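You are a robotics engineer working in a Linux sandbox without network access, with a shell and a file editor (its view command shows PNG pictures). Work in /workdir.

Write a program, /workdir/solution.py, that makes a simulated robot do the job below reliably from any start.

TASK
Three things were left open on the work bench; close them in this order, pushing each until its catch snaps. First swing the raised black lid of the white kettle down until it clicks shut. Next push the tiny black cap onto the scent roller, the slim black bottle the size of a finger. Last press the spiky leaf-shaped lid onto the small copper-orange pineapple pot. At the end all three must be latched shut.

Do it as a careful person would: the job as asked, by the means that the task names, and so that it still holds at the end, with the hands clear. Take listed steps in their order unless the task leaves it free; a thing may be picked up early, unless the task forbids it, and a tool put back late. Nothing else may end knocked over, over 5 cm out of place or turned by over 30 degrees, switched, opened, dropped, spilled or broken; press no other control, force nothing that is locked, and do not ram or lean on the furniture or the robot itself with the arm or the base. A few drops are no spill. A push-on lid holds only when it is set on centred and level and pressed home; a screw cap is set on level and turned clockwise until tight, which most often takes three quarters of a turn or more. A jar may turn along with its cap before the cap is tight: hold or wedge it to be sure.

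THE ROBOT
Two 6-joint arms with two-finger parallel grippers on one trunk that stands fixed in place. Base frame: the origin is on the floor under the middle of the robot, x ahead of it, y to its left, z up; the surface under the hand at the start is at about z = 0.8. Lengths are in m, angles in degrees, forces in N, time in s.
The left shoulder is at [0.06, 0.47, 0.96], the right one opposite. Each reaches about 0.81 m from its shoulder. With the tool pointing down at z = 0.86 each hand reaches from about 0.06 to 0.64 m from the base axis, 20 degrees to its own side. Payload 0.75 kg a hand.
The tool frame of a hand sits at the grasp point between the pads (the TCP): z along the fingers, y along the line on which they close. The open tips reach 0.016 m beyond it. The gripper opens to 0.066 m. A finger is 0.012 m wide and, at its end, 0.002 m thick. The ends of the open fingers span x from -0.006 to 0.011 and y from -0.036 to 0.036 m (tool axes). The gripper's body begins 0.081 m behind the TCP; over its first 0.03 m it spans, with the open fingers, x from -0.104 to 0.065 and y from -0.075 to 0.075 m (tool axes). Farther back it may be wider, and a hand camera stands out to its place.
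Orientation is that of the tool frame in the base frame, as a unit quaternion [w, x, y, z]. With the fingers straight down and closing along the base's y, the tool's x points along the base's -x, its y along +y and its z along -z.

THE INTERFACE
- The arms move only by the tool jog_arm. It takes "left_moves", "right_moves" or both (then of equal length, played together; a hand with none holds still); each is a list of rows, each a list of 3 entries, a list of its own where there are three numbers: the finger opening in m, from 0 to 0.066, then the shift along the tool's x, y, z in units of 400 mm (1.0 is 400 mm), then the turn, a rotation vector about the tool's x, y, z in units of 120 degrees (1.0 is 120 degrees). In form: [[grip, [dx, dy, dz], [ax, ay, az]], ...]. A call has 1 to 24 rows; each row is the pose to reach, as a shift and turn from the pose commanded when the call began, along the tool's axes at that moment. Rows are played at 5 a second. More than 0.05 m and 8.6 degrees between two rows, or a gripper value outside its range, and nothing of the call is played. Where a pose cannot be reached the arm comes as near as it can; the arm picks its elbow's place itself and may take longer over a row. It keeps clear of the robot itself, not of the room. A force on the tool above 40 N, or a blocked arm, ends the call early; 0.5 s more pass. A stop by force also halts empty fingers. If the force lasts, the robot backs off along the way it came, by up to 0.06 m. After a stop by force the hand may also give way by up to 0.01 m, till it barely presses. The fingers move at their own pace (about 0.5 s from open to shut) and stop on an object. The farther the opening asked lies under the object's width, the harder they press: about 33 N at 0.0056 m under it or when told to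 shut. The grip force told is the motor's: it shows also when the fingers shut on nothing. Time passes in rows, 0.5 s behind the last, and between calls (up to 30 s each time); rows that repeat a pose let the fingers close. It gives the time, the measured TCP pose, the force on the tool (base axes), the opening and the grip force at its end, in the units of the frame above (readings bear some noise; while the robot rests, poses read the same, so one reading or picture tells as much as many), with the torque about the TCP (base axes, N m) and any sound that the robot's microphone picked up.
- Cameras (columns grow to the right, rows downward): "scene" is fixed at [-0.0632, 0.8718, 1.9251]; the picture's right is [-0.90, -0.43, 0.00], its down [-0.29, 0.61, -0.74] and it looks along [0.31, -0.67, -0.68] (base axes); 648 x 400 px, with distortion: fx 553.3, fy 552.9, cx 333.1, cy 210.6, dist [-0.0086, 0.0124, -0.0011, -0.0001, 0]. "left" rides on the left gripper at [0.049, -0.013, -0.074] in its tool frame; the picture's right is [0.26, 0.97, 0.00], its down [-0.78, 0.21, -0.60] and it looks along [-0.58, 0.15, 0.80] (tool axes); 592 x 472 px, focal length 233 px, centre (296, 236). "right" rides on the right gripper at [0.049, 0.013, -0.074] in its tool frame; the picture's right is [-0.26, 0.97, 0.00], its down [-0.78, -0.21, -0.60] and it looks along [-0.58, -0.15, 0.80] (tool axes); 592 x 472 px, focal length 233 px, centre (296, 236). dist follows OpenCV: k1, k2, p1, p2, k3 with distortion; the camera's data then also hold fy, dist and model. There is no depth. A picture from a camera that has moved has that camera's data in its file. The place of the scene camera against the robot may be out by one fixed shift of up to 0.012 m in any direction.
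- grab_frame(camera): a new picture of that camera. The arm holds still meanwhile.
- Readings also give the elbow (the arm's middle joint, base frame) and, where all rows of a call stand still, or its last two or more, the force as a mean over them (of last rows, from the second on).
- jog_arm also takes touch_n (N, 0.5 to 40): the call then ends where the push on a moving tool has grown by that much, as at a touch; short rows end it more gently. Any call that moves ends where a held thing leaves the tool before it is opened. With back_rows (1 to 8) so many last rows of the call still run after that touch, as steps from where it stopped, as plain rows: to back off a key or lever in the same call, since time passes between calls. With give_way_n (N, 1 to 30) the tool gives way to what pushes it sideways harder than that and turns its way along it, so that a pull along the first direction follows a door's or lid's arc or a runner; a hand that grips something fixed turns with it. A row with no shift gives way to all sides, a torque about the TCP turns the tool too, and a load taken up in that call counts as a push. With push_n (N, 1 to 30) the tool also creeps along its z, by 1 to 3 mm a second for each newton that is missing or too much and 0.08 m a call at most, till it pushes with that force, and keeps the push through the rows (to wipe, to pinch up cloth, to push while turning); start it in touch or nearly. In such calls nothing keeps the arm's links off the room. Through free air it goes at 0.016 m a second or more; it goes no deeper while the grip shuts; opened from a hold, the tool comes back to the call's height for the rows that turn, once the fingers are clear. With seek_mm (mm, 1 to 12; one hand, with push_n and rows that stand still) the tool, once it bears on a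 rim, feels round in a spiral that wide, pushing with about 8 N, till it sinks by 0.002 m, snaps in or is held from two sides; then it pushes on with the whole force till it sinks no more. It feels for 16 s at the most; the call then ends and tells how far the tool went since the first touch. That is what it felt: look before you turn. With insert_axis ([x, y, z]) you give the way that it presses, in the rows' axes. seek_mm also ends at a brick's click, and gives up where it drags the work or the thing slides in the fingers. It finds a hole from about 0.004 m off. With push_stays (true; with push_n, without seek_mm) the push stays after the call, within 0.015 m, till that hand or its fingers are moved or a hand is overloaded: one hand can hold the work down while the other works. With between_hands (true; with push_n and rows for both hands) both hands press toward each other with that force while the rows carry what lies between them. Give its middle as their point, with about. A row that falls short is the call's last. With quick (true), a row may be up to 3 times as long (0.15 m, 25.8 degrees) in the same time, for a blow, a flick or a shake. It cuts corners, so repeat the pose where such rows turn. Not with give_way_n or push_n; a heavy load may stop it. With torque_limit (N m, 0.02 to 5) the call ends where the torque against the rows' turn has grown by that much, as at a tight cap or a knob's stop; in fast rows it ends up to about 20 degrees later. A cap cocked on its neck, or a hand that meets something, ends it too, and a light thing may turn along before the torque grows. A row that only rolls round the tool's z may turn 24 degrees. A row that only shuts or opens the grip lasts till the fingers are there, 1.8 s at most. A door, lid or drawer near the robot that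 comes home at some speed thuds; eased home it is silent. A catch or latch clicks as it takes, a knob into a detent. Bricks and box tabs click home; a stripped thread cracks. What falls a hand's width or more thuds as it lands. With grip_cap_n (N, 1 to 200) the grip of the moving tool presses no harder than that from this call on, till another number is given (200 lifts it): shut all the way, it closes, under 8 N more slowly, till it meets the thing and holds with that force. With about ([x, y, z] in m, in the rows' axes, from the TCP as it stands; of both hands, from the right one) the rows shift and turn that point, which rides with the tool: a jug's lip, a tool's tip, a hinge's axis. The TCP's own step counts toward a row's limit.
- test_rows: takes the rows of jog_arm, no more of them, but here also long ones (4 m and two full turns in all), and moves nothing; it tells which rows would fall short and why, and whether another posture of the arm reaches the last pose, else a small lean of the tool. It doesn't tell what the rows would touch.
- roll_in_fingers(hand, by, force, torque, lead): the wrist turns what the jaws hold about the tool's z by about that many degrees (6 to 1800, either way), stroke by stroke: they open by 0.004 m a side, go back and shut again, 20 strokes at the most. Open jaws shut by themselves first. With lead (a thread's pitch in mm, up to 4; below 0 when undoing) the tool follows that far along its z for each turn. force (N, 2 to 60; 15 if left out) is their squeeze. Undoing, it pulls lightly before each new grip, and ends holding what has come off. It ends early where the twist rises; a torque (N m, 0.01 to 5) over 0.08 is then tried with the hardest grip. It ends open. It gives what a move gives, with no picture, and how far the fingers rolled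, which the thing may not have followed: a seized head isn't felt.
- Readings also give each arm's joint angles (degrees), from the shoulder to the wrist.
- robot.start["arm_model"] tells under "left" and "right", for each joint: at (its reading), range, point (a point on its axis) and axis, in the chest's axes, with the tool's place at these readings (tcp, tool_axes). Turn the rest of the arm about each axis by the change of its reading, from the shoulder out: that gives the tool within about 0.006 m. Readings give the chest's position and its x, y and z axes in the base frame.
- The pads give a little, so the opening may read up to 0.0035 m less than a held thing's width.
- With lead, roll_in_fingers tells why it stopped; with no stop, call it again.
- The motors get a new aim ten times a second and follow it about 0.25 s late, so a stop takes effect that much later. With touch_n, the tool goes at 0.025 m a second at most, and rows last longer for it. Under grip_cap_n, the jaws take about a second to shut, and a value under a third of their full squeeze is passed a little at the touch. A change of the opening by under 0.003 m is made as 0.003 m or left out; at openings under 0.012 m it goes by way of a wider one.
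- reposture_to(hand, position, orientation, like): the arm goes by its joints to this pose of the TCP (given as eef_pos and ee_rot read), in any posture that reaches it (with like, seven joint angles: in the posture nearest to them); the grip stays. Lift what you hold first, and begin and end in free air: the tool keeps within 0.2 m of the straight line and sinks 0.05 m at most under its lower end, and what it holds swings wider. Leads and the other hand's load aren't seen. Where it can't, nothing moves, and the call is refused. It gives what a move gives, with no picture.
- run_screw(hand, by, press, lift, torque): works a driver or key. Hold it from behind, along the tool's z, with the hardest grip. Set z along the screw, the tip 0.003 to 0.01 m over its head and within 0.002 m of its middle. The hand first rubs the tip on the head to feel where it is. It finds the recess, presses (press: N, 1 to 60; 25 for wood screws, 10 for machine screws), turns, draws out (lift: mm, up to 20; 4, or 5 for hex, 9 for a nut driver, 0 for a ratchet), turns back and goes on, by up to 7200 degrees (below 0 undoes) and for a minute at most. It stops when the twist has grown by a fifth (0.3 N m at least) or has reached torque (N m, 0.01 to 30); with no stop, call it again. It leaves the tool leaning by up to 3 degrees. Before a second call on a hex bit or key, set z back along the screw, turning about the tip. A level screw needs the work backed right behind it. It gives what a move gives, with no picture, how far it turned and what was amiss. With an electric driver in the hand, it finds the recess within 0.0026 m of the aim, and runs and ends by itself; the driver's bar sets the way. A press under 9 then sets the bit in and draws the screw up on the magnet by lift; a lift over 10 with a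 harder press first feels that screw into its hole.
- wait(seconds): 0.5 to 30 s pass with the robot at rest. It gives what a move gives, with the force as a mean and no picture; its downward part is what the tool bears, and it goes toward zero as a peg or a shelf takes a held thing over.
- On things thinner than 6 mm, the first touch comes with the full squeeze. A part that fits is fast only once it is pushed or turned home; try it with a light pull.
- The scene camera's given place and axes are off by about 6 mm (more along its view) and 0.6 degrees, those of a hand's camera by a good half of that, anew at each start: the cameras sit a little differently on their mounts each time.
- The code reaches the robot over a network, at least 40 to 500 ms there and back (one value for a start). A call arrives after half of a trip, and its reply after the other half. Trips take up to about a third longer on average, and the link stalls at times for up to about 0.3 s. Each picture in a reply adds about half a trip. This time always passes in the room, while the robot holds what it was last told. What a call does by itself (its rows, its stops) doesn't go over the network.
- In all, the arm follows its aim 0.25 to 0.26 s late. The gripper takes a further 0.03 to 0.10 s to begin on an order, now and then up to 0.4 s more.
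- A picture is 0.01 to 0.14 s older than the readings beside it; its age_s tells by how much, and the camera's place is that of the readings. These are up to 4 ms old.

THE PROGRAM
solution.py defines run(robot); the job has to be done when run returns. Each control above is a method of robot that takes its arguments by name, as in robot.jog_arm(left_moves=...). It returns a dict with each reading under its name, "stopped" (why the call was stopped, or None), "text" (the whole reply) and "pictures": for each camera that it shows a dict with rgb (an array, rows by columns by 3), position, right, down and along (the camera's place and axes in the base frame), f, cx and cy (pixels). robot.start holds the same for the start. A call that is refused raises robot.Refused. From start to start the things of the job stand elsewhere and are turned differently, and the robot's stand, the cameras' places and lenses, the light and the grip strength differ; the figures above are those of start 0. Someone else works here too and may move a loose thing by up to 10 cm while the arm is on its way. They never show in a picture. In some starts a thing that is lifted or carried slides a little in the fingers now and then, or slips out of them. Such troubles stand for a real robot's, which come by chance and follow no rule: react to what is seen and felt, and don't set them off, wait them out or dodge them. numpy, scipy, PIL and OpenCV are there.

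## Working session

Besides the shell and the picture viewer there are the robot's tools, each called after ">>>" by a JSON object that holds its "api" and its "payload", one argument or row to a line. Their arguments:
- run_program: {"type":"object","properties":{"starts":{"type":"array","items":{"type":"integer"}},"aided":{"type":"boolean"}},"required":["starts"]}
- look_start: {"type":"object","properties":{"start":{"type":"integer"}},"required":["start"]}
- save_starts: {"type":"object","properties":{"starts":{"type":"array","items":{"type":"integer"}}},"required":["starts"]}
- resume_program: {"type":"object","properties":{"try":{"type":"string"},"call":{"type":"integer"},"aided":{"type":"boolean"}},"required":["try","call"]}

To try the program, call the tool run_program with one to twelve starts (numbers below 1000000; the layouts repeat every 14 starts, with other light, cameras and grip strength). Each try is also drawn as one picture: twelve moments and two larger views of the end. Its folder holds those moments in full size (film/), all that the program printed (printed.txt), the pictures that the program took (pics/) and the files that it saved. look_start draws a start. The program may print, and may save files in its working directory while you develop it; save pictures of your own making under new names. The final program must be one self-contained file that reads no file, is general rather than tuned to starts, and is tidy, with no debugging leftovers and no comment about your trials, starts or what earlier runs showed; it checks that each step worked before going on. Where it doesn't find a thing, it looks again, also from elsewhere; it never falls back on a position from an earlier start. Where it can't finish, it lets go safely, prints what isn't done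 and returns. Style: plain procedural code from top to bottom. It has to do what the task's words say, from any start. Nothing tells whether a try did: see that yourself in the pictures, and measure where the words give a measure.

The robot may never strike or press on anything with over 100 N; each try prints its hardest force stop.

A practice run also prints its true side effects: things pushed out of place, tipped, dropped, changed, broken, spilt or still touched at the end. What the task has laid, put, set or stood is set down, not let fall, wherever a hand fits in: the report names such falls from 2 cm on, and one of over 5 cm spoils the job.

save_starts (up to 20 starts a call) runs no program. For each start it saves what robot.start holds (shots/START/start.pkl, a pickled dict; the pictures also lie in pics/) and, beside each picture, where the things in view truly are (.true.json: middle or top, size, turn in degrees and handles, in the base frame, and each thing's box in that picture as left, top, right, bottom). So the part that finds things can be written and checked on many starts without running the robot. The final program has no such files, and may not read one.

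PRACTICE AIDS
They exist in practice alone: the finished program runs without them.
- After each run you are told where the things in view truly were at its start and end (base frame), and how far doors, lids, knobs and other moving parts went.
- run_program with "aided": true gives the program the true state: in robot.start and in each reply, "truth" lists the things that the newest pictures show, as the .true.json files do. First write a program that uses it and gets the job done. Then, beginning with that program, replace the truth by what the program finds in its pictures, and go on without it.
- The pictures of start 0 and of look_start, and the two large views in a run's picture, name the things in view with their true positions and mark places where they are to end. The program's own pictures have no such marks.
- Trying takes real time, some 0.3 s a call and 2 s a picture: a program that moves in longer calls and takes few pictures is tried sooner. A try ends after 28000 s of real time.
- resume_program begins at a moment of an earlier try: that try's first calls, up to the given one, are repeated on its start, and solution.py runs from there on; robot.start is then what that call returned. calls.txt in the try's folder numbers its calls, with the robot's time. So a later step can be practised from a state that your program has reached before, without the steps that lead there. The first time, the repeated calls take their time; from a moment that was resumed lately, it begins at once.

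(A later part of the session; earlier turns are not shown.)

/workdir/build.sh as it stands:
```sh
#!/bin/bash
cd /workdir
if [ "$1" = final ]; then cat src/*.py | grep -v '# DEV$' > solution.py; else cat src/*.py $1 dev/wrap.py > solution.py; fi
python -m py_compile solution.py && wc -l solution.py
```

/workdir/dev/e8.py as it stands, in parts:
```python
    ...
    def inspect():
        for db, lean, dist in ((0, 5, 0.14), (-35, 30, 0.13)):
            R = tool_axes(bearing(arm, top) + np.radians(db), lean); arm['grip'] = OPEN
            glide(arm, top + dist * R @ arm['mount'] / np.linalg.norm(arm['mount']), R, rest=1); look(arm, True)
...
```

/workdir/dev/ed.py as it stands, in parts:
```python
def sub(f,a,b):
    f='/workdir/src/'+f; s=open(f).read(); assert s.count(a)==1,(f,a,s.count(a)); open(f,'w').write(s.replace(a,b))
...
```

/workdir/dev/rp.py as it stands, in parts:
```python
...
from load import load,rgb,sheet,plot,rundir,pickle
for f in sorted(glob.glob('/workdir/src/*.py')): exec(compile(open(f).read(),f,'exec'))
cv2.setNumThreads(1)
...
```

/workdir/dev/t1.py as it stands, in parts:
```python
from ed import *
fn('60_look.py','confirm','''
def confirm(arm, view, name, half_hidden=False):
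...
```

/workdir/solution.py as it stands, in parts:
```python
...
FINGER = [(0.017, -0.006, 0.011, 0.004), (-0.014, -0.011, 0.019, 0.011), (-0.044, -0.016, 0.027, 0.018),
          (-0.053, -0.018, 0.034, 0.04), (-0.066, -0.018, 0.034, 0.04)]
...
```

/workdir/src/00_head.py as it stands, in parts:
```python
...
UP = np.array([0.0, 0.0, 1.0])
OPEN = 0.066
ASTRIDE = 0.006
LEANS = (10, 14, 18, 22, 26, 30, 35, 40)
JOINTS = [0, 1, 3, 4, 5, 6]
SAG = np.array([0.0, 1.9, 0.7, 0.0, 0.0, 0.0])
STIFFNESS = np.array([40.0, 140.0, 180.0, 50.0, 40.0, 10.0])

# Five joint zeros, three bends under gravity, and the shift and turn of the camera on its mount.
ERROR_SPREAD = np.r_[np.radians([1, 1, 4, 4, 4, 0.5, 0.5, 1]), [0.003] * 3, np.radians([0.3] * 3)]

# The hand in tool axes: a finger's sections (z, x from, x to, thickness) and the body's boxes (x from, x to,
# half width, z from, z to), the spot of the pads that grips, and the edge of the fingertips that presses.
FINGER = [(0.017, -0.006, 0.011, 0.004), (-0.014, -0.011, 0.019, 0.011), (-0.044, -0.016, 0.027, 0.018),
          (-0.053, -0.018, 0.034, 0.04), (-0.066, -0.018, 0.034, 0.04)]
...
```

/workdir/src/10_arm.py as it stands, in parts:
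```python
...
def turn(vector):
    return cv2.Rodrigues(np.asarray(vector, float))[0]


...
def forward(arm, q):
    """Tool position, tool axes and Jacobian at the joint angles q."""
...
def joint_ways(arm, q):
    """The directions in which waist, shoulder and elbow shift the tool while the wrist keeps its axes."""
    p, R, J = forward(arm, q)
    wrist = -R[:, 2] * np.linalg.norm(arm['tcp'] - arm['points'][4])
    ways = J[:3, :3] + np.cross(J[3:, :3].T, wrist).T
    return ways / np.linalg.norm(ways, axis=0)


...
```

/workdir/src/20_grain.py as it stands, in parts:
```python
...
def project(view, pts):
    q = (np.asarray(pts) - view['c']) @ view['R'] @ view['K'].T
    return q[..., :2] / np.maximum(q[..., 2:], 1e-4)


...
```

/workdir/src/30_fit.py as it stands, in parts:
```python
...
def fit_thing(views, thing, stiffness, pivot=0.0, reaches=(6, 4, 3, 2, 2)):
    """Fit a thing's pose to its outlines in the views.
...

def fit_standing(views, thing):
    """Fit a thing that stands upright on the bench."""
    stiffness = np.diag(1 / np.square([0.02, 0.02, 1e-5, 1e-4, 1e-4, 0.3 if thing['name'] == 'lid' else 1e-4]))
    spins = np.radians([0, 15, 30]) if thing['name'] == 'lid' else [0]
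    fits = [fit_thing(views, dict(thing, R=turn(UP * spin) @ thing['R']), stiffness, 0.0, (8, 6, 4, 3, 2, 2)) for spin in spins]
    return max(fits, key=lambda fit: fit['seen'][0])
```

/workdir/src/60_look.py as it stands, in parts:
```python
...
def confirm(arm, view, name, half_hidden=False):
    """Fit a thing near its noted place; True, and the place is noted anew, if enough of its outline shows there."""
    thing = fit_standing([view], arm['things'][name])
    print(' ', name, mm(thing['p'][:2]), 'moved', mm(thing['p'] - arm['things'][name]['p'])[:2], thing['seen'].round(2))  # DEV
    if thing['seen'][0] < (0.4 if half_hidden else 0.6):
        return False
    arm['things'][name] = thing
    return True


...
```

```bash
cd /workdir && cat src/70_kettle* src/80_tops* src/90_main*; cat dev/s2.sh; python -m pyflakes solution.py 2>&1 | head
```

```text
# ---------------------------------------------------------------- the kettle

def find_kettle(arm):
    for stations in (STATIONS['left'], MORE_STATIONS['left']):
        kettle = spot_kettle(survey(arm, stations)[-5:])
        if kettle:
            return kettle
    raise RuntimeError('the kettle is not seen')


def inspect_kettle(arm, kettle):
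    """Look down on the kettle between the open fingers and fit it again."""
    top = kettle['p'] + UP * HINGE[2]
    raised = kettle['angle'] > 15
    R = tool_axes(bearing(arm, top), 12 if raised else 6)
    arm['grip'] = OPEN
    glide(arm, top + R @ arm['mount'] * (2.2 if raised else 1.55), R, rest=1)
    kettle = fit_kettle([look(arm)], kettle)
    if kettle is None:
        raise RuntimeError('the kettle is not where it was')
    return kettle


def kettle_axes(arm, point):
    """Tool axes for touching the kettle's lid with the fingertips."""
    options = [tool_axes(bearing(arm, point), lean) for lean in (25, 32, 40, 50, 60)]
    return next((R for R in options if strain(arm, point + UP * 0.05 - R @ TIPS, R) < 1), options[-1])


def swing_lid(arm, kettle):
    """Bring the shut fingertips behind the raised lid and lead it down along its arc."""
    touch = [0.0915, 0.022, 0.012]
    R = kettle_axes(arm, on_lid(kettle, touch, 30))
    arc = [on_lid(kettle, touch, angle) - R @ TIPS for angle in np.arange(kettle['angle'] + 22, 28, -2.5)]
    arm['grip'] = 0.0
    glide(arm, arc[0] + UP * 0.05, R)
    glide(arm, arc[0] - UP * 0.004, pace=0.012)
    arm['aim'] = (arc[-1], R)
    play(arm, [command_for(arm, p, R) for p in arc])
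    shift_by(arm, UP * 0.04, pace=0.015)


def press_lid(arm, kettle):
    """Press on the front of the lowered lid with the shut fingertips."""
    front = on_lid(kettle, [0.088, 0.022, 0.0115], 0)
    arm['grip'] = 0.0
    line_up(arm, TIPS, front, kettle_axes(arm, front), 0.02)
    lower(arm, TIPS, front)
    press(arm, 24, 0.02)
    shift_by(arm, UP * 0.07, pace=0.015)


def close_kettle(arm):
    kettle = inspect_kettle(arm, find_kettle(arm))
    if kettle['angle'] > 15:
        swing_lid(arm, kettle)
        kettle = inspect_kettle(arm, dict(kettle, angle=3.0))
    if kettle['angle'] > 15:
        raise RuntimeError('the lid did not come down')
    press_lid(arm, kettle)
    after = inspect_kettle(arm, kettle)
    if after['angle'] > (15 if arm['clicked'] else kettle['angle'] - 1.8):
        raise RuntimeError('the catch did not take')
    arm['things']['kettle'] = after


# ---------------------------------------------------------------- the cap and the pineapple's lid

def in_hand(arm, thing):
    p, R = tool_pose(arm)
    return dict(thing, p=R.T @ (thing['p'] - p), R=R.T @ thing['R'])


def held_pose(arm):
    p, R = tool_pose(arm)
    return dict(arm['held'], p=p + R @ arm['held']['p'], R=R @ arm['held']['R'])


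def check_grip(arm):
    name = arm['held']['name']
    if arm['width'] < 0.4 * GRIP_WIDTH[name]:
        arm['things'][name] = dict(name=name, p=np.r_[held_pose(arm)['p'][:2], BENCH], R=np.eye(3))
        arm['held'] = None
        raise RuntimeError(f'the {name} is not in the fingers')


def fit_held(arm, view, spread, tip=0.0, drop=0.0):
    """Fit the held part to a view, starting from its noted pose tipped between the pads and dropped."""
    thing, across = held_pose(arm), tool_pose(arm)[1][:, 1]
    axes = np.kron(np.eye(2), np.column_stack([np.cross(across, UP), across, UP]))
    stiffness = axes @ np.diag(1 / np.square(spread)) @ axes.T
    pivot = GRIP_HEIGHT[thing['name']]
    R = turn(across * tip) @ thing['R']
    guess = dict(thing, p=thing['p'] + (thing['R'] - R)[:, 2] * pivot - UP * drop, R=R)
    return fit_thing([view], guess, stiffness, pivot, (10, 7, 5, 3, 2, 2, 2))


def refit_held(arm, view):
    """Measure anew how the part lies in the fingers."""
    check_grip(arm)
    still = fit_held(arm, view, RESTING)
    slid = max((fit_held(arm, view, SLIDING, tip, drop) for tip in (0, -0.12, 0.12) for drop in (0, 0.004)),
               key=lambda fit: fit['seen'].sum())
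    fit = slid if slid['seen'].sum() > still['seen'].sum() + 0.04 else still
    print('   held', 'SLID' if fit is slid else '', mm(in_hand(arm, fit)['p']), 'change', mm(in_hand(arm, fit)['p'] - arm['held']['p']), dg(turn_of(in_hand(arm, fit)['R'] @ arm['held']['R'].T)), 'tilt', dg(np.arccos(fit['R'][2, 2])), still['seen'].round(2), slid['seen'].round(2), 'w', arm['width'])  # DEV
    arm['held'] = in_hand(arm, fit)


def pick(arm, name, R):
    lift = UP * GRIP_HEIGHT[name]
    arm['grip'] = roomy(name)
    glide(arm, arm['things'][name]['p'] + UP * 0.105 - R @ PADS, R)
    line_up(arm, PADS, arm['things'][name]['p'] + lift, R, 0.03)
    if not confirm(arm, look(arm, learn=True), name):
        raise RuntimeError(f'the {name} is not where it was')
    lower(arm, PADS, arm['things'][name]['p'] + lift)
    if not confirm(arm, look(arm), name):
        raise RuntimeError(f'the {name} is not between the fingers')
    set_grip(arm, 0.0)
    view = look(arm)
    arm['touched'].add(name)
    thing = arm['things'].pop(name)
    arm['held'] = in_hand(arm, dict(thing, home=thing['p'], seated=False))
    check_grip(arm)
    arm['held'] = in_hand(arm, fit_held(arm, view, GRIPPING))


def upright_axes(arm, foot, *left_out):
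    """Tool axes that hold the held part upright on a spot."""
    name, axis = arm['held']['name'], arm['held']['R'][:, 2]
    lean = np.degrees(np.arctan2(-axis[0], -axis[2]))
    cost, R = stance(arm, foot + UP * GRIP_HEIGHT[name], lean, roomy(name), obstacles(arm, *left_out))
    R = turn(np.cross(R @ axis, UP)) @ R
    print('  stance', round(cost, 1))  # DEV
    if cost > 40 or strain(arm, foot - R @ arm['held']['p'], R) > 12:
        raise RuntimeError(f'there is no room or reach for the {name} in this grip')
    return R


def carry_over(arm, base):
    """Bring the held part just above its base and measure both, following the base if it has been moved."""
    for _ in range(3):
        seat = seat_of(arm['things'][base])
        line_up(arm, arm['held']['p'], seat + UP * SEAT_DEPTH, upright_axes(arm, seat, base), 0.02)
        view = look(arm)
        refit_held(arm, view)
        if confirm(arm, view, base, half_hidden=base == 'pot'):
            return seat_of(arm['things'][base])
        rise(arm, BENCH + 0.16)
        search(arm, base)
    raise RuntimeError(f'the {base} is not where it was')


def slips_in(arm, seat):
    """Lower the held part gently from the rim; True if it sinks toward its seat."""
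    for _ in range(4):
        print('   in', mm((held_pose(arm)['p'] - seat) @ turn(UP * bearing(arm, seat))), arm['force'])  # DEV
        if held_pose(arm)['p'][2] - seat[2] < 0.0033:
            return True
        shift_by(arm, -UP * 0.0018)
    print('   in', mm((held_pose(arm)['p'] - seat) @ turn(UP * bearing(arm, seat))), arm['force'])  # DEV
    return held_pose(arm)['p'][2] - seat[2] < 0.0033


def set_on(arm, base):
    """Set the held part on its base, trying a little to each side if it rests on the rim."""
    rise(arm, arm['aim'][0][2] + 0.1)
    refit_held(arm, look(arm))
    for offset in ((0, 0), (0, 0), (0, 0), (-1, 0), (1, 0), (0, 1), (0, -1)):
        seat = carry_over(arm, base)
        outward = turn(UP * bearing(arm, seat))
        goal = seat + outward @ [offset[0] * 0.001 - 0.0002, offset[1] * 0.001 - 0.0002, SEAT_DEPTH + 0.0005]
        lower(arm, arm['held']['p'], goal)
        if np.linalg.norm((held_pose(arm)['p'] - goal)[:2]) < 0.0012 and slips_in(arm, seat):
            arm['held']['seated'] = True
            return
        shift_by(arm, outward @ [0.002, 0, 0.065], pace=0.012)
    raise RuntimeError(f'it does not go onto the {base}')


def set_down(arm):
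    """Stand the held part on the bench near where it was taken from, unless it rests on its base already."""
    if not arm['held'] or arm['held']['seated']:
        return
    rise(arm, BENCH + 0.13)
    refit_held(arm, look(arm))
    around = arm['held']['home'] + ring(0.05, 0.0, 12)
    place = max([arm['held']['home'], *around[seen_free(arm, around)]],
                key=lambda p: min(clearance(p[None], obstacles(arm)), 0.03))
    R = upright_axes(arm, place)
    travel(arm, place + UP * 0.1 - R @ arm['held']['p'], R)
    line_up(arm, arm['held']['p'], place, R, 0.02)
    lower(arm, arm['held']['p'], place + UP * 0.001)


def let_go(arm):
    if arm['held']:
        set_grip(arm, roomy(arm['held']['name']))
        arm['held'] = None
    shift_by(arm, UP * 0.07, pace=0.012)
    arm['grip'] = OPEN


def sits_on(arm, top, base):
    seat = seat_of(arm['things'][base]) + UP * (0.0 if arm['clicked'] else 0.001)
    views = [hover(arm, seat, height) for height in (0.14, 0.17)]
    stiffness = np.diag(1 / np.square([0.005, 0.005, 0.0003, 0.01, 0.01, 0.3]))
    fit = max((fit_thing(views, dict(name=top, p=seat, R=turn(UP * spin)), stiffness) for spin in (0, 0.26, 0.52)),
              key=lambda fit: fit['seen'][0])
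    print('  sits', mm(fit['p'] - seat), fit['seen'].round(2))  # DEV
    if fit['seen'][0] > 0.4:
        arm['things'][top] = fit
    return fit['seen'][0] > 0.4


def press_home(arm, top, base):
    """Press a part that sits loosely on its base with the ends of both fingers, flat where the arm reaches."""
    crown = UP * (HEIGHT[top] + 0.0005)
    point = arm['things'][top]['p'] + crown
    options = [stance(arm, point, lean, ASTRIDE, obstacles(arm, top, base)) for lean in (0,) + LEANS]
    flat = options[0][0] < 8
    R = options[0][1] if flat else min(options, key=lambda option: option[0])[1]
    arm['grip'] = ASTRIDE
    line_up(arm, ENDS if flat else TIPS, point, R, 0.025)
    if not confirm(arm, look(arm), top, half_hidden=True):
        raise RuntimeError(f'the {top} is not where it was')
    lower(arm, ENDS if flat else TIPS, arm['things'][top]['p'] + crown)
    look(arm)  # DEV
    press(arm, 24, 0.004)
    let_go(arm)


def put_on(arm, top, base):
    if not (top in arm['touched'] and sits_on(arm, top, base)):
        locate(arm, base)
        locate(arm, top)
        pick(arm, top, plan_grip(arm, arm['things'][top], arm['things'][base]))
        set_on(arm, base)
        press(arm, 9, 0.0045)
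        let_go(arm)
        if not sits_on(arm, top, base):
            raise RuntimeError(f'the {top} is not on the {base}')
    if not arm['clicked']:
        press_home(arm, top, base)
        if not (arm['clicked'] and sits_on(arm, top, base)):
            raise RuntimeError('the catch did not take')


# ---------------------------------------------------------------- the job

def come_clear(arm):
    """After a mishap: set down what is held, rise into free air and make the commanded pose known again."""
    for move in (set_down, let_go, lambda arm: reposture(arm, *arm['aim'])):
        try:
            move(arm)
        except (RuntimeError, arm['robot'].Refused) as trouble:
            print('While coming clear:', trouble)


def persist(step, arm, *details):
    """Try a step up to four times; True if it worked."""
    arm['clicked'] = False
    for _ in range(4):
        try:
            step(arm, *details)
            return True
        except (RuntimeError, arm['robot'].Refused) as trouble:
            print('Mishap:', trouble)
            look(arm)  # DEV
        if arm['command'] is not None:
            come_clear(arm)
    return False


def look_over(arm, kettle):
    views = survey(arm, STATIONS['right'])
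    arm['things']['kettle'] = fit_kettle(views[:5], kettle) or kettle
    note_things(arm, views, COLOUR)


def park(arm):
    go_to_station(arm, *STATIONS[arm['hand']][0])


def run(robot):
    left, right = make_arm(robot, 'left'), make_arm(robot, 'right')
    kettle_shut = persist(close_kettle, left)
    persist(park, left)
    roller_shut = (kettle_shut and persist(look_over, right, left['things']['kettle'])
                   and persist(put_on, right, 'cap', 'roller'))
    pot_shut = roller_shut and persist(put_on, right, 'lid', 'pot')
    persist(park, right)
    shut = {'the kettle': kettle_shut, 'the scent roller': roller_shut, 'the pineapple pot': pot_shut}
    still_open = [name for name in shut if not shut[name]]
    print('Not latched shut: ' + ', '.join(still_open) if still_open else 'All three are latched shut.')
#!/bin/bash
cd /workdir
for d in runs/$1_start*; do echo -n "${d#runs/*start}: "; grep -e '   in' -e 'Mishap' -e 'While' -e '!!' -e 'stance' -e SLID -e "{'[a-z]*': None}" -e "[pdr]': None" -e detour -e sits $d/dev.txt | sed -e 's/^   in .*/i/' -e "s/.*'heard': '\(.*\)'}/\1/" -e 's/.*SLID.*change \(\[[^]]*\]\).*tilt.*/SLID\1/' -e 's/spotted//' -e 's/stance /c/' -e 's/sits.*\] \[\([0-9.]*\).*/s\1/' | awk '{printf "%s ", $0} END{print ""}' | sed -e 's/  */ /g' -e 's/SLID\[\( *-\?[01]\.[0-9]* *\)\{3\}\] //g' -e 's/i i/ii/g'; done
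python3.13: No module named pyflakes
```

```bash
cd /workdir/dev && python - <<'E'
from ed import *
import inspect, ed
print(inspect.getsource(ed))
E
```

```text
def sub(f,a,b):
    f='/workdir/src/'+f; s=open(f).read(); assert s.count(a)==1,(f,a,s.count(a)); open(f,'w').write(s.replace(a,b))
def fn(f,name,new):
    """replace a whole top-level function"""
    import re
    f='/workdir/src/'+f; s=open(f).read(); a=s.index('def '+name+'('); m=re.search(r'\n\n\n(def |# -)',s[a:]); b=a+m.start()+1 if m else len(s)
    open(f,'w').write(s[:a]+new.strip('\n')+'\n'+s[b:] if new.strip() else s[:a]+s[b:].lstrip('\n'))
```

```bash
cd /workdir/dev && python - <<'E'
from ed import *
sub('00_head.py', """# The hand in tool axes: a finger's sections (z, x from, x to, thickness) and the body's boxes (x from, x to,
# half width, z from, z to), the spot of the pads that grips, and the edge of the fingertips that presses.
""", """# The hand in tool axes: a finger's sections (z, x from, x to, thickness), the body's boxes (x from, x to,
# half width, z from, z to), the spot of the pads that grips, the edge of the fingertips that presses when
# the hand leans, and the middle of the finger ends that presses when it is upright.
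""")
sub('00_head.py', """OPEN = 0.066
ASTRIDE = 0.006
LEANS = (10, 14, 18, 22, 26, 30, 35, 40)
JOINTS = [0, 1, 3, 4, 5, 6]
""", """LEANS = (10, 14, 18, 22, 26, 30, 35, 40)

# Finger openings: the widest, and the one for pressing on a part with both fingers.
OPEN = 0.066
ASTRIDE = 0.006

# The joints that move, how far each sags for a metre of lever, and its stiffness in N m a radian.
JOINTS = [0, 1, 3, 4, 5, 6]
""")
sub('30_fit.py', "def fit_standing(views, thing):", "def fit_standing(view, thing):")
sub('30_fit.py', "fits = [fit_thing(views, dict(thing, R=turn(UP * spin) @ thing['R']), stiffness, 0.0, (8, 6, 4, 3, 2, 2)) for spin in spins]",
 "fits = [fit_thing([view], dict(thing, R=turn(UP * spin) @ thing['R']), stiffness, 0.0, (8, 6, 4, 3, 2, 2))\n            for spin in spins]")
sub('60_look.py', "fit_standing([view], arm['things'][name])", "fit_standing(view, arm['things'][name])")
E
cd /workdir && grep -n fit_standing src/*.py; head -3 src/20_grain.py | cat -A | cut -c1-60; tail -2 src/10_arm.py; ./build.sh final
grep -n -e 'DEV' -e '\bmm(' -e '\bdg(' -e 'open(' -e truth -e 'print(' solution.py
python - <<'E'
import ast,re
s=open('/workdir/solution.py').read()
t=ast.parse(s)
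names=[n.name for n in t.body if isinstance(n,ast.FunctionDef)]+[x.id for n in t.body if isinstance(n,ast.Assign) for x in n.targets]
print('unused', [n for n in names if len(re.findall(r'\b'+n+r'\b',s))<2])
for f in t.body:
    if isinstance(f,ast.FunctionDef):
        used={x.id for x in ast.walk(f) if isinstance(x,ast.Name) and isinstance(x.ctx,ast.Load)}
        st={x.id for x in ast.walk(f) if isinstance(x,ast.Name) and isinstance(x.ctx,ast.Store)}|{a.arg for a in f.args.args}
        if st-used-{'_'}: print(f.name, st-used-{'_'})
print(max(map(len,s.splitlines())), sum(len(l)>125 for l in s.splitlines()))
for m in re.finditer(r'(\n+)(# -{10}|def )',s):
    if len(m.group(1))!=3: print(s[:m.start()].count('\n'), len(m.group(1)), m.group(2))
E
```

```text
src/30_fit.py:108:def fit_standing(view, thing):
src/60_look.py:66:    thing = fit_standing(view, arm['things'][name])
$
# ----------------------------------------------------------
$
    arm['grip'] = opening
    play(arm, [arm['command']] * 4)
1218 solution.py
1181:            print('While coming clear:', trouble)
1192:            print('Mishap:', trouble)
1218:    print('Not latched shut: ' + ', '.join(still_open) if still_open else 'All three are latched shut.')
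unused ['run']
joint_ways {'p'}
133 4
78 2 # ----------
80 2 def 
167 2 def 
287 2 # ----------
289 2 def 
502 2 def 
614 4 # ----------
618 2 def 
755 2 def 
834 2 def 
930 2 def 
996 2 def 
1172 2 def 
```

```bash
cd /workdir/dev && python - <<'E'
from ed import *
import glob
sub('10_arm.py', """    p, R, J = forward(arm, q)
    wrist =""", """    _, R, J = forward(arm, q)
    wrist =""")
fs=sorted(glob.glob('/workdir/src/*.py'))
for i,f in enumerate(fs):
    s=open(f).read().strip('\n')+'\n'
    open(f,'w').write(('\n\n' if i else '')+s)
E
cd /workdir && ./build.sh final && awk 'length>125{print FILENAME": "FNR": "$0}' src/*.py | grep -v 'DEV$'
```

```text
1219 solution.py
src/20_grain.py: 48:     img = cv2.warpPerspective(grey, H, (n, n), flags=cv2.INTER_LINEAR | cv2.WARP_INVERSE_MAP, borderMode=cv2.BORDER_REPLICATE)
src/20_grain.py: 186:     mask = np.any([covered(view, finger[k:k + 2].reshape(-1, 3)) for finger in corners for k in range(len(FINGER) - 1)], axis=0)
src/30_fit.py: 96:                 slope = np.column_stack([((project(view, centre + arms + d) - project(view, centre + arms - d)) * normal).sum(axis=1)
src/50_plan.py: 36:     return np.any([cv2.remap(view['wood'], px, None, cv2.INTER_NEAREST)[0] for view, px in zip(arm['views'], pixels)], axis=0)
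```

```bash
cd /workdir/dev && python - <<'E'
from ed import *
sub('20_grain.py', "flags=cv2.INTER_LINEAR | cv2.WARP_INVERSE_MAP, borderMode=cv2.BORDER_REPLICATE)", "flags=cv2.INTER_LINEAR | cv2.WARP_INVERSE_MAP,\n                              borderMode=cv2.BORDER_REPLICATE)")
sub('20_grain.py', "reshape(-1, 3)) for finger in corners for k in range(len(FINGER) - 1)], axis=0)", "reshape(-1, 3))\n                   for finger in corners for k in range(len(FINGER) - 1)], axis=0)")
sub('30_fit.py', """                slope = np.column_stack([((project(view, centre + arms + d) - project(view, centre + arms - d)) * normal).sum(axis=1)
                                         for d in np.eye(3) * 1e-4]) / 2e-4
""", """                moves = [project(view, centre + arms + d) - project(view, centre + arms - d) for d in np.eye(3) * 1e-4]
                slope = np.column_stack([(move * normal).sum(axis=1) for move in moves]) / 2e-4
""")
sub('50_plan.py', "cv2.INTER_NEAREST)[0] for view, px in zip(arm['views'], pixels)], axis=0)", "cv2.INTER_NEAREST)[0]\n                   for view, px in zip(arm['views'], pixels)], axis=0)")
E
cd /workdir && ./build.sh final && mkdir -p keep/src27 && cp src/*.py keep/src27/ && cp solution.py keep/solution27.py && md5sum solution.py
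```

```text
1222 solution.py
53230cc55e63da93192c2e79ca3935d6  solution.py
```

>>> {"api": "run_program", "payload": {
  "starts": [314160,314161,314162,314163,314164,314165,314166,314167,314168,314169,314170,314171]
}}

```text
start 314160: the program ran to its end; ended at 289 s after 227 calls; force stops 0; side effects: none; picture: runs/027_start314160/film.png
truly, at the start (base frame, m): kettle lid middle [0.397, 0.129, 1.056], turned to 81.9 degrees (shut 0.0, open 82.0); scent roller middle [0.463, -0.134, 0.824], turned -42.0 degrees; pineapple pot middle [0.556, -0.197, 0.833], turned 177.0 degrees; roller cap middle [0.4, -0.17, 0.81], turned 0.0 degrees; pineapple lid middle [0.47, -0.39, 0.823], turned 0.0 degrees; kettle switch middle [0.395, 0.227, 0.822], turned to -0.0 degrees (shut 0.0, open 14.0)
truly, at the end (base frame, m): kettle lid middle [0.447, 0.129, 0.999], turned to -0.0 degrees (shut 0.0, open 82.0); scent roller middle [0.462, -0.134, 0.824], turned -42.0 degrees; pineapple pot middle [0.618, -0.12, 0.833], turned -179.0 degrees; roller cap middle [0.462, -0.134, 0.853], turned -3.0 degrees; pineapple lid middle [0.618, -0.12, 0.883], turned 102.0 degrees; kettle switch middle [0.395, 0.227, 0.822], turned to 0.0 degrees (shut 0.0, open 14.0); add key middle [0.531, -0.505, 0.859], slid to -0.0 (shut 0.0, open 0.002); kettle middle [0.419, 0.13, 0.898], turned -180.0 degrees; start key middle [0.531, -0.545, 0.859], slid to -0.0 (shut 0.0, open 0.002); hold timer middle [0.525, -0.545, 0.829], turned -90.0 degrees
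truly, parts that move: kettle lid turns from 0 (shut) to 82 (open) degrees: 81.9 at the start, -0 to 81.9 on the way, -0 at the end; kettle switch turns from 0 (shut) to 14 (open) degrees: -0 at the start, -0 to -0 on the way, 0 at the end; add key slides from 0 (shut) to 2 (open) mm: -0 at the start, -0 to -0 on the way, -0 at the end; start key slides from 0 (shut) to 2 (open) mm: -0 at the start, -0 to -0 on the way, -0 at the end; mat spray trigger turns from 0 (shut) to 20 (open) degrees: -0 at the start, -0 to -0 on the way, -0 at the end; clear key slides from 0 (shut) to 2 (open) mm: -0 at the start, -0 to -0 on the way, -0 at the end
Mishap: there is no room or reach for the lid in this grip
All three are latched shut.

start 314161: the program ran to its end; ended at 192 s after 138 calls; force stops 0; side effects: none; picture: runs/027_start314161/film.png
truly, at the start (base frame, m): kettle lid middle [0.397, 0.129, 1.056], turned to 81.9 degrees (shut 0.0, open 82.0); scent roller middle [0.431, -0.202, 0.824], turned 56.0 degrees; pineapple pot middle [0.595, -0.339, 0.833], turned -110.0 degrees; roller cap middle [0.4, -0.17, 0.81], turned 0.0 degrees; kettle switch middle [0.395, 0.227, 0.822], turned to -0.0 degrees (shut 0.0, open 14.0); pineapple lid middle [0.47, -0.39, 0.823], turned 0.0 degrees
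truly, at the end (base frame, m): kettle lid middle [0.447, 0.129, 0.999], turned to -0.0 degrees (shut 0.0, open 82.0); scent roller middle [0.431, -0.202, 0.824], turned 56.0 degrees; pineapple pot middle [0.595, -0.339, 0.833], turned -110.0 degrees; roller cap middle [0.431, -0.202, 0.853], turned 42.0 degrees; pineapple lid middle [0.595, -0.339, 0.883], turned 2.0 degrees; kettle switch middle [0.395, 0.227, 0.822], turned to 0.0 degrees (shut 0.0, open 14.0); add key middle [0.531, -0.505, 0.859], slid to -0.0 (shut 0.0, open 0.002); kettle middle [0.419, 0.13, 0.898], turned -180.0 degrees; start key middle [0.531, -0.545, 0.859], slid to -0.0 (shut 0.0, open 0.002)
truly, parts that move: kettle lid turns from 0 (shut) to 82 (open) degrees: 81.9 at the start, -0 to 81.9 on the way, -0 at the end; kettle switch turns from 0 (shut) to 14 (open) degrees: -0 at the start, -0 to -0 on the way, 0 at the end; add key slides from 0 (shut) to 2 (open) mm: -0 at the start, -0 to -0 on the way, -0 at the end; start key slides from 0 (shut) to 2 (open) mm: -0 at the start, -0 to -0 on the way, -0 at the end; clear key slides from 0 (shut) to 2 (open) mm: -0 at the start, -0 to -0 on the way, -0 at the end; mat spray trigger turns from 0 (shut) to 20 (open) degrees: -0 at the start, -0 to -0 on the way, -0 at the end
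All three are latched shut.

start 314162: the program ran to its end; ended at 162 s after 140 calls; force stops 0; side effects: none; picture: runs/027_start314162/film.png
truly, at the start (base frame, m): kettle lid middle [0.397, 0.129, 1.056], turned to 81.9 degrees (shut 0.0, open 82.0); scent roller middle [0.341, -0.113, 0.824], turned 92.0 degrees; pineapple pot middle [0.564, -0.354, 0.833], turned 173.0 degrees; roller cap middle [0.4, -0.17, 0.81], turned 0.0 degrees; pineapple lid middle [0.47, -0.39, 0.823], turned 0.0 degrees; kettle switch middle [0.395, 0.227, 0.822], turned to -0.0 degrees (shut 0.0, open 14.0)
truly, at the end (base frame, m): kettle lid middle [0.447, 0.129, 0.999], turned to -0.0 degrees (shut 0.0, open 82.0); scent roller middle [0.341, -0.113, 0.824], turned 92.0 degrees; pineapple pot middle [0.563, -0.354, 0.833], turned 173.0 degrees; roller cap middle [0.341, -0.113, 0.853], turned 10.0 degrees; pineapple lid middle [0.563, -0.354, 0.883], turned 1.0 degrees; kettle switch middle [0.395, 0.227, 0.822], turned to 0.0 degrees (shut 0.0, open 14.0); add key middle [0.531, -0.505, 0.859], slid to -0.0 (shut 0.0, open 0.002); start key middle [0.531, -0.545, 0.859], slid to -0.0 (shut 0.0, open 0.002); kettle middle [0.419, 0.13, 0.898], turned -180.0 degrees
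truly, parts that move: kettle lid turns from 0 (shut) to 82 (open) degrees: 81.9 at the start, -0 to 81.9 on the way, -0 at the end; kettle switch turns from 0 (shut) to 14 (open) degrees: -0 at the start, -0 to -0 on the way, 0 at the end; add key slides from 0 (shut) to 2 (open) mm: -0 at the start, -0 to -0 on the way, -0 at the end; start key slides from 0 (shut) to 2 (open) mm: -0 at the start, -0 to -0 on the way, -0 at the end; mat spray trigger turns from 0 (shut) to 20 (open) degrees: -0 at the start, -0 to -0 on the way, -0 at the end; clear key slides from 0 (shut) to 2 (open) mm: -0 at the start, -0 to -0 on the way, -0 at the end
All three are latched shut.

start 314163: the program ran to its end; ended at 219 s after 158 calls; force stops 0; side effects: none; picture: runs/027_start314163/film.png
truly, at the start (base frame, m): kettle lid middle [0.397, 0.129, 1.056], turned to 81.9 degrees (shut 0.0, open 82.0); scent roller middle [0.457, -0.239, 0.824], turned 79.0 degrees; pineapple pot middle [0.565, -0.34, 0.833], turned 0.0 degrees; roller cap middle [0.4, -0.17, 0.81], turned 0.0 degrees; pineapple lid middle [0.47, -0.39, 0.823], turned 0.0 degrees; kettle switch middle [0.395, 0.227, 0.822], turned to -0.0 degrees (shut 0.0, open 14.0); add key middle [0.531, -0.505, 0.859], slid to -0.0 (shut 0.0, open 0.002)
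truly, at the end (base frame, m): kettle lid middle [0.447, 0.129, 0.999], turned to -0.0 degrees (shut 0.0, open 82.0); scent roller middle [0.456, -0.239, 0.824], turned 79.0 degrees; pineapple pot middle [0.565, -0.34, 0.833], turned 0.0 degrees; roller cap middle [0.456, -0.239, 0.853], turned -11.0 degrees; pineapple lid middle [0.565, -0.34, 0.883], turned 3.0 degrees; kettle switch middle [0.395, 0.227, 0.822], turned to 0.0 degrees (shut 0.0, open 14.0); add key middle [0.531, -0.505, 0.859], slid to -0.0 (shut 0.0, open 0.002); kettle middle [0.419, 0.13, 0.898], turned -180.0 degrees; start key middle [0.531, -0.545, 0.859], slid to -0.0 (shut 0.0, open 0.002)
truly, parts that move: kettle lid turns from 0 (shut) to 82 (open) degrees: 81.9 at the start, -0 to 81.9 on the way, -0 at the end; kettle switch turns from 0 (shut) to 14 (open) degrees: -0 at the start, -0 to -0 on the way, 0 at the end; add key slides from 0 (shut) to 2 (open) mm: -0 at the start, -0 to -0 on the way, -0 at the end; start key slides from 0 (shut) to 2 (open) mm: -0 at the start, -0 to -0 on the way, -0 at the end; middle bench drawer slides from 0 (shut) to 360 (open) mm: 0 at the start, 0 to 0 on the way, 0 at the end; mat spray trigger turns from 0 (shut) to 20 (open) degrees: -0 at the start, -0 to -0 on the way, -0 at the end; clear key slides from 0 (shut) to 2 (open) mm: -0 at the start, -0 to -0 on the way, -0 at the end
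All three are latched shut.

start 314164: the program ran to its end; ended at 209 s after 139 calls; force stops 0; side effects: none; picture: runs/027_start314164/film.png
truly, at the start (base frame, m): kettle lid middle [0.397, 0.129, 1.056], turned to 81.9 degrees (shut 0.0, open 82.0); scent roller middle [0.378, -0.141, 0.824], turned 139.0 degrees; pineapple pot middle [0.548, -0.314, 0.833], turned 55.0 degrees; roller cap middle [0.4, -0.17, 0.81], turned 0.0 degrees; pineapple lid middle [0.47, -0.39, 0.823], turned 0.0 degrees; kettle switch middle [0.395, 0.227, 0.822], turned to -0.0 degrees (shut 0.0, open 14.0)
truly, at the end (base frame, m): kettle lid middle [0.447, 0.129, 0.999], turned to -0.0 degrees (shut 0.0, open 82.0); scent roller middle [0.378, -0.141, 0.824], turned 139.0 degrees; pineapple pot middle [0.547, -0.314, 0.833], turned 55.0 degrees; roller cap middle [0.378, -0.141, 0.853], turned -65.0 degrees; pineapple lid middle [0.547, -0.314, 0.883], turned 6.0 degrees; kettle switch middle [0.395, 0.227, 0.822], turned to 0.0 degrees (shut 0.0, open 14.0); add key middle [0.531, -0.505, 0.859], slid to -0.0 (shut 0.0, open 0.002); kettle middle [0.419, 0.13, 0.898], turned -180.0 degrees; start key middle [0.531, -0.545, 0.859], slid to -0.0 (shut 0.0, open 0.002)
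truly, parts that move: kettle lid turns from 0 (shut) to 82 (open) degrees: 81.9 at the start, -0 to 81.9 on the way, -0 at the end; kettle switch turns from 0 (shut) to 14 (open) degrees: -0 at the start, -0 to -0 on the way, 0 at the end; add key slides from 0 (shut) to 2 (open) mm: -0 at the start, -0 to -0 on the way, -0 at the end; start key slides from 0 (shut) to 2 (open) mm: -0 at the start, -0 to -0 on the way, -0 at the end; mat spray trigger turns from 0 (shut) to 20 (open) degrees: -0 at the start, -0 to -0 on the way, -0 at the end; clear key slides from 0 (shut) to 2 (open) mm: -0 at the start, -0 to -0 on the way, -0 at the end
All three are latched shut.

start 314165: the program ran to its end; ended at 184 s after 139 calls; force stops 0; side effects: none; picture: runs/027_start314165/film.png
truly, at the start (base frame, m): kettle lid middle [0.397, 0.129, 1.056], turned to 81.9 degrees (shut 0.0, open 82.0); scent roller middle [0.346, -0.065, 0.824], turned -116.0 degrees; pineapple pot middle [0.544, -0.363, 0.833], turned 29.0 degrees; roller cap middle [0.4, -0.17, 0.81], turned 0.0 degrees; kettle switch middle [0.395, 0.227, 0.822], turned to -0.0 degrees (shut 0.0, open 14.0); pineapple lid middle [0.47, -0.39, 0.823], turned 0.0 degrees
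truly, at the end (base frame, m): kettle lid middle [0.447, 0.129, 0.999], turned to -0.0 degrees (shut 0.0, open 82.0); scent roller middle [0.346, -0.064, 0.824], turned -116.0 degrees; pineapple pot middle [0.543, -0.363, 0.833], turned 29.0 degrees; roller cap middle [0.346, -0.064, 0.853], turned 13.0 degrees; pineapple lid middle [0.543, -0.363, 0.883], turned 0.0 degrees; kettle switch middle [0.395, 0.227, 0.822], turned to 0.0 degrees (shut 0.0, open 14.0); add key middle [0.531, -0.505, 0.859], slid to -0.0 (shut 0.0, open 0.002); start key middle [0.531, -0.545, 0.859], slid to -0.0 (shut 0.0, open 0.002); kettle middle [0.419, 0.13, 0.898], turned -180.0 degrees; hold timer middle [0.525, -0.545, 0.829], turned -90.0 degrees
truly, parts that move: kettle lid turns from 0 (shut) to 82 (open) degrees: 81.9 at the start, -0 to 81.9 on the way, -0 at the end; kettle switch turns from 0 (shut) to 14 (open) degrees: -0 at the start, -0 to -0 on the way, 0 at the end; add key slides from 0 (shut) to 2 (open) mm: -0 at the start, -0 to -0 on the way, -0 at the end; start key slides from 0 (shut) to 2 (open) mm: -0 at the start, -0 to -0 on the way, -0 at the end; middle bench drawer slides from 0 (shut) to 360 (open) mm: 0 at the start, 0 to 0 on the way, 0 at the end; mat spray trigger turns from 0 (shut) to 20 (open) degrees: -0 at the start, -0 to -0 on the way, -0 at the end; clear key slides from 0 (shut) to 2 (open) mm: -0 at the start, -0 to -0 on the way, -0 at the end
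All three are latched shut.

start 314166: the program ran to its end; ended at 192 s after 156 calls; force stops 0; side effects: none; picture: runs/027_start314166/film.png
truly, at the start (base frame, m): kettle lid middle [0.397, 0.129, 1.056], turned to 81.9 degrees (shut 0.0, open 82.0); scent roller middle [0.404, -0.094, 0.824], turned -80.0 degrees; pineapple pot middle [0.54, -0.266, 0.833], turned -36.0 degrees; roller cap middle [0.4, -0.17, 0.81], turned 0.0 degrees; pineapple lid middle [0.47, -0.39, 0.823], turned 0.0 degrees; kettle switch middle [0.395, 0.227, 0.822], turned to -0.0 degrees (shut 0.0, open 14.0)
truly, at the end (base frame, m): kettle lid middle [0.447, 0.129, 0.999], turned to -0.0 degrees (shut 0.0, open 82.0); scent roller middle [0.404, -0.094, 0.824], turned -80.0 degrees; pineapple pot middle [0.539, -0.266, 0.833], turned -36.0 degrees; roller cap middle [0.404, -0.094, 0.853], turned 13.0 degrees; pineapple lid middle [0.539, -0.266, 0.883], turned 12.0 degrees; kettle switch middle [0.395, 0.227, 0.822], turned to 0.0 degrees (shut 0.0, open 14.0); add key middle [0.531, -0.505, 0.859], slid to -0.0 (shut 0.0, open 0.002); kettle middle [0.419, 0.13, 0.898], turned -180.0 degrees; start key middle [0.531, -0.545, 0.859], slid to -0.0 (shut 0.0, open 0.002)
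truly, parts that move: kettle lid turns from 0 (shut) to 82 (open) degrees: 81.9 at the start, -0 to 81.9 on the way, -0 at the end; kettle switch turns from 0 (shut) to 14 (open) degrees: -0 at the start, -0 to -0 on the way, 0 at the end; add key slides from 0 (shut) to 2 (open) mm: -0 at the start, -0 to -0 on the way, -0 at the end; middle bench drawer slides from 0 (shut) to 360 (open) mm: 0 at the start, 0 to 0 on the way, 0 at the end; start key slides from 0 (shut) to 2 (open) mm: -0 at the start, -0 to -0 on the way, -0 at the end; mat spray trigger turns from 0 (shut) to 20 (open) degrees: -0 at the start, -0 to -0 on the way, -0 at the end; clear key slides from 0 (shut) to 2 (open) mm: -0 at the start, -0 to -0 on the way, -0 at the end
All three are latched shut.

start 314167: the program ran to its end; ended at 193 s after 137 calls; force stops 0; side effects: none; picture: runs/027_start314167/film.png
truly, at the start (base frame, m): kettle lid middle [0.397, 0.079, 1.056], turned to 81.9 degrees (shut 0.0, open 82.0); scent roller middle [0.447, -0.278, 0.824], turned -179.0 degrees; pineapple pot middle [0.513, -0.29, 0.833], turned -40.0 degrees; roller cap middle [0.4, -0.22, 0.81], turned 0.0 degrees; pineapple lid middle [0.47, -0.44, 0.823], turned 0.0 degrees
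truly, at the end (base frame, m): kettle lid middle [0.447, 0.079, 0.999], turned to -0.0 degrees (shut 0.0, open 82.0); scent roller middle [0.446, -0.277, 0.824], turned -179.0 degrees; pineapple pot middle [0.512, -0.29, 0.833], turned -40.0 degrees; roller cap middle [0.446, -0.277, 0.853], turned -9.0 degrees; pineapple lid middle [0.512, -0.29, 0.883], turned 17.0 degrees; kettle middle [0.419, 0.08, 0.898], turned -180.0 degrees; kettle switch middle [0.395, 0.177, 0.822], turned to 0.0 degrees (shut 0.0, open 14.0); add key middle [0.531, -0.555, 0.859], slid to -0.0 (shut 0.0, open 0.002)
truly, parts that move: kettle lid turns from 0 (shut) to 82 (open) degrees: 81.9 at the start, -0 to 81.9 on the way, -0 at the end; kettle switch turns from 0 (shut) to 14 (open) degrees: -0 at the start, -0 to -0 on the way, 0 at the end; middle bench drawer slides from 0 (shut) to 360 (open) mm: 0 at the start, 0 to 0 on the way, 0 at the end; add key slides from 0 (shut) to 2 (open) mm: -0 at the start, -0 to -0 on the way, -0 at the end; start key slides from 0 (shut) to 2 (open) mm: -0 at the start, -0 to -0 on the way, -0 at the end; mat spray trigger turns from 0 (shut) to 20 (open) degrees: -0 at the start, -0 to -0 on the way, -0 at the end; clear key slides from 0 (shut) to 2 (open) mm: -0 at the start, -0 to -0 on the way, -0 at the end
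All three are latched shut.

start 314168: the program ran to its end; ended at 199 s after 141 calls; force stops 0; side effects: none; picture: runs/027_start314168/film.png
truly, at the start (base frame, m): kettle lid middle [0.397, 0.079, 1.056], turned to 81.9 degrees (shut 0.0, open 82.0); scent roller middle [0.482, -0.183, 0.824], turned -174.0 degrees; pineapple pot middle [0.506, -0.337, 0.833], turned 94.0 degrees; roller cap middle [0.4, -0.22, 0.81], turned 0.0 degrees
truly, at the end (base frame, m): kettle lid middle [0.447, 0.079, 0.999], turned to -0.0 degrees (shut 0.0, open 82.0); scent roller middle [0.481, -0.182, 0.824], turned -174.0 degrees; pineapple pot middle [0.505, -0.336, 0.833], turned 95.0 degrees; pineapple lid middle [0.505, -0.336, 0.883], turned 12.0 degrees; roller cap middle [0.481, -0.182, 0.853], turned -2.0 degrees; kettle middle [0.419, 0.08, 0.898], turned -180.0 degrees; kettle switch middle [0.395, 0.177, 0.822], turned to 0.0 degrees (shut 0.0, open 14.0)
truly, parts that move: kettle lid turns from 0 (shut) to 82 (open) degrees: 81.9 at the start, -0 to 81.9 on the way, -0 at the end; kettle switch turns from 0 (shut) to 14 (open) degrees: -0 at the start, -0 to -0 on the way, 0 at the end; add key slides from 0 (shut) to 2 (open) mm: -0 at the start, -0 to -0 on the way, -0 at the end; start key slides from 0 (shut) to 2 (open) mm: -0 at the start, -0 to -0 on the way, -0 at the end; mat spray trigger turns from 0 (shut) to 20 (open) degrees: -0 at the start, -0 to -0 on the way, -0 at the end; clear key slides from 0 (shut) to 2 (open) mm: -0 at the start, -0 to -0 on the way, -0 at the end
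All three are latched shut.

start 314169: the program ran to its end; ended at 192 s after 159 calls; force stops 0; side effects: none; picture: runs/027_start314169/film.png
truly, at the start (base frame, m): kettle lid middle [0.397, 0.129, 1.056], turned to 81.9 degrees (shut 0.0, open 82.0); scent roller middle [0.48, 0.018, 0.824], turned 26.0 degrees; pineapple pot middle [0.547, -0.218, 0.833], turned 26.0 degrees; roller cap middle [0.4, -0.17, 0.81], turned 0.0 degrees; kettle middle [0.419, 0.13, 0.898], turned -180.0 degrees; kettle switch middle [0.395, 0.227, 0.822], turned to -0.0 degrees (shut 0.0, open 14.0)
truly, at the end (base frame, m): kettle lid middle [0.447, 0.129, 0.999], turned to -0.0 degrees (shut 0.0, open 82.0); scent roller middle [0.479, 0.018, 0.824], turned 26.0 degrees; pineapple pot middle [0.486, -0.231, 0.833], turned 26.0 degrees; pineapple lid middle [0.486, -0.231, 0.883], turned 17.0 degrees; roller cap middle [0.479, 0.018, 0.853], turned 28.0 degrees; kettle switch middle [0.395, 0.227, 0.822], turned to 0.0 degrees (shut 0.0, open 14.0); add key middle [0.531, -0.505, 0.859], slid to -0.0 (shut 0.0, open 0.002); kettle middle [0.419, 0.13, 0.898], turned -180.0 degrees
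truly, parts that move: kettle lid turns from 0 (shut) to 82 (open) degrees: 81.9 at the start, -0 to 81.9 on the way, -0 at the end; kettle switch turns from 0 (shut) to 14 (open) degrees: -0 at the start, -0 to -0 on the way, 0 at the end; add key slides from 0 (shut) to 2 (open) mm: -0 at the start, -0 to -0 on the way, -0 at the end; start key slides from 0 (shut) to 2 (open) mm: -0 at the start, -0 to -0 on the way, -0 at the end; mat spray trigger turns from 0 (shut) to 20 (open) degrees: -0 at the start, -0 to -0 on the way, -0 at the end; clear key slides from 0 (shut) to 2 (open) mm: -0 at the start, -0 to -0 on the way, -0 at the end
All three are latched shut.

start 314170: the program ran to its end; ended at 228 s after 159 calls; force stops 0; side effects: none; picture: runs/027_start314170/film.png
truly, at the start (base frame, m): kettle lid middle [0.397, 0.129, 1.056], turned to 81.9 degrees (shut 0.0, open 82.0); scent roller middle [0.415, -0.143, 0.824], turned -92.0 degrees; pineapple pot middle [0.596, -0.206, 0.833], turned 1.0 degrees; roller cap middle [0.4, -0.17, 0.81], turned 0.0 degrees; kettle switch middle [0.395, 0.227, 0.822], turned to -0.0 degrees (shut 0.0, open 14.0)
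truly, at the end (base frame, m): kettle lid middle [0.447, 0.129, 0.999], turned to -0.0 degrees (shut 0.0, open 82.0); scent roller middle [0.414, -0.143, 0.824], turned -92.0 degrees; pineapple pot middle [0.595, -0.206, 0.833], turned 1.0 degrees; roller cap middle [0.414, -0.143, 0.853], turned -10.0 degrees; pineapple lid middle [0.595, -0.206, 0.883], turned 15.0 degrees; kettle switch middle [0.394, 0.227, 0.822], turned to 0.0 degrees (shut 0.0, open 14.0); add key middle [0.531, -0.505, 0.859], slid to -0.0 (shut 0.0, open 0.002); kettle middle [0.419, 0.13, 0.898], turned -180.0 degrees; start key middle [0.531, -0.545, 0.859], slid to -0.0 (shut 0.0, open 0.002)
truly, parts that move: kettle lid turns from 0 (shut) to 82 (open) degrees: 81.9 at the start, -0 to 81.9 on the way, -0 at the end; kettle switch turns from 0 (shut) to 14 (open) degrees: -0 at the start, -0 to -0 on the way, 0 at the end; add key slides from 0 (shut) to 2 (open) mm: -0 at the start, -0 to -0 on the way, -0 at the end; start key slides from 0 (shut) to 2 (open) mm: -0 at the start, -0 to -0 on the way, -0 at the end; middle bench drawer slides from 0 (shut) to 360 (open) mm: 0 at the start, 0 to 0 on the way, 0 at the end; mat spray trigger turns from 0 (shut) to 20 (open) degrees: -0 at the start, -0 to -0 on the way, -0 at the end; clear key slides from 0 (shut) to 2 (open) mm: -0 at the start, -0 to -0 on the way, -0 at the end
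All three are latched shut.

start 314171: the program ran to its end; ended at 203 s after 163 calls; force stops 0; side effects: none; picture: runs/027_start314171/film.png
truly, at the start (base frame, m): kettle lid middle [0.397, 0.129, 1.056], turned to 81.9 degrees (shut 0.0, open 82.0); scent roller middle [0.342, -0.105, 0.824], turned -5.0 degrees; pineapple pot middle [0.479, -0.234, 0.833], turned 75.0 degrees; roller cap middle [0.4, -0.17, 0.81], turned 0.0 degrees; kettle switch middle [0.395, 0.227, 0.822], turned to -0.0 degrees (shut 0.0, open 14.0); pineapple lid middle [0.47, -0.39, 0.823], turned 0.0 degrees
truly, at the end (base frame, m): kettle lid middle [0.447, 0.129, 0.999], turned to -0.0 degrees (shut 0.0, open 82.0); scent roller middle [0.341, -0.106, 0.824], turned -6.0 degrees; pineapple pot middle [0.479, -0.234, 0.833], turned 75.0 degrees; pineapple lid middle [0.479, -0.234, 0.883], turned 18.0 degrees; roller cap middle [0.341, -0.106, 0.853], turned 8.0 degrees; kettle switch middle [0.395, 0.227, 0.822], turned to 0.0 degrees (shut 0.0, open 14.0); add key middle [0.531, -0.505, 0.859], slid to -0.0 (shut 0.0, open 0.002); kettle middle [0.419, 0.13, 0.898], turned 180.0 degrees; start key middle [0.531, -0.545, 0.859], slid to -0.0 (shut 0.0, open 0.002)
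truly, parts that move: kettle lid turns from 0 (shut) to 82 (open) degrees: 81.9 at the start, -0 to 81.9 on the way, -0 at the end; kettle switch turns from 0 (shut) to 14 (open) degrees: -0 at the start, -0 to -0 on the way, 0 at the end; start key slides from 0 (shut) to 2 (open) mm: -0 at the start, -0 to -0 on the way, -0 at the end; add key slides from 0 (shut) to 2 (open) mm: -0 at the start, -0 to -0 on the way, -0 at the end; clear key slides from 0 (shut) to 2 (open) mm: -0 at the start, -0 to -0 on the way, -0 at the end; mat spray trigger turns from 0 (shut) to 20 (open) degrees: -0 at the start, -0 to -0 on the way, -0 at the end
All three are latched shut.
```

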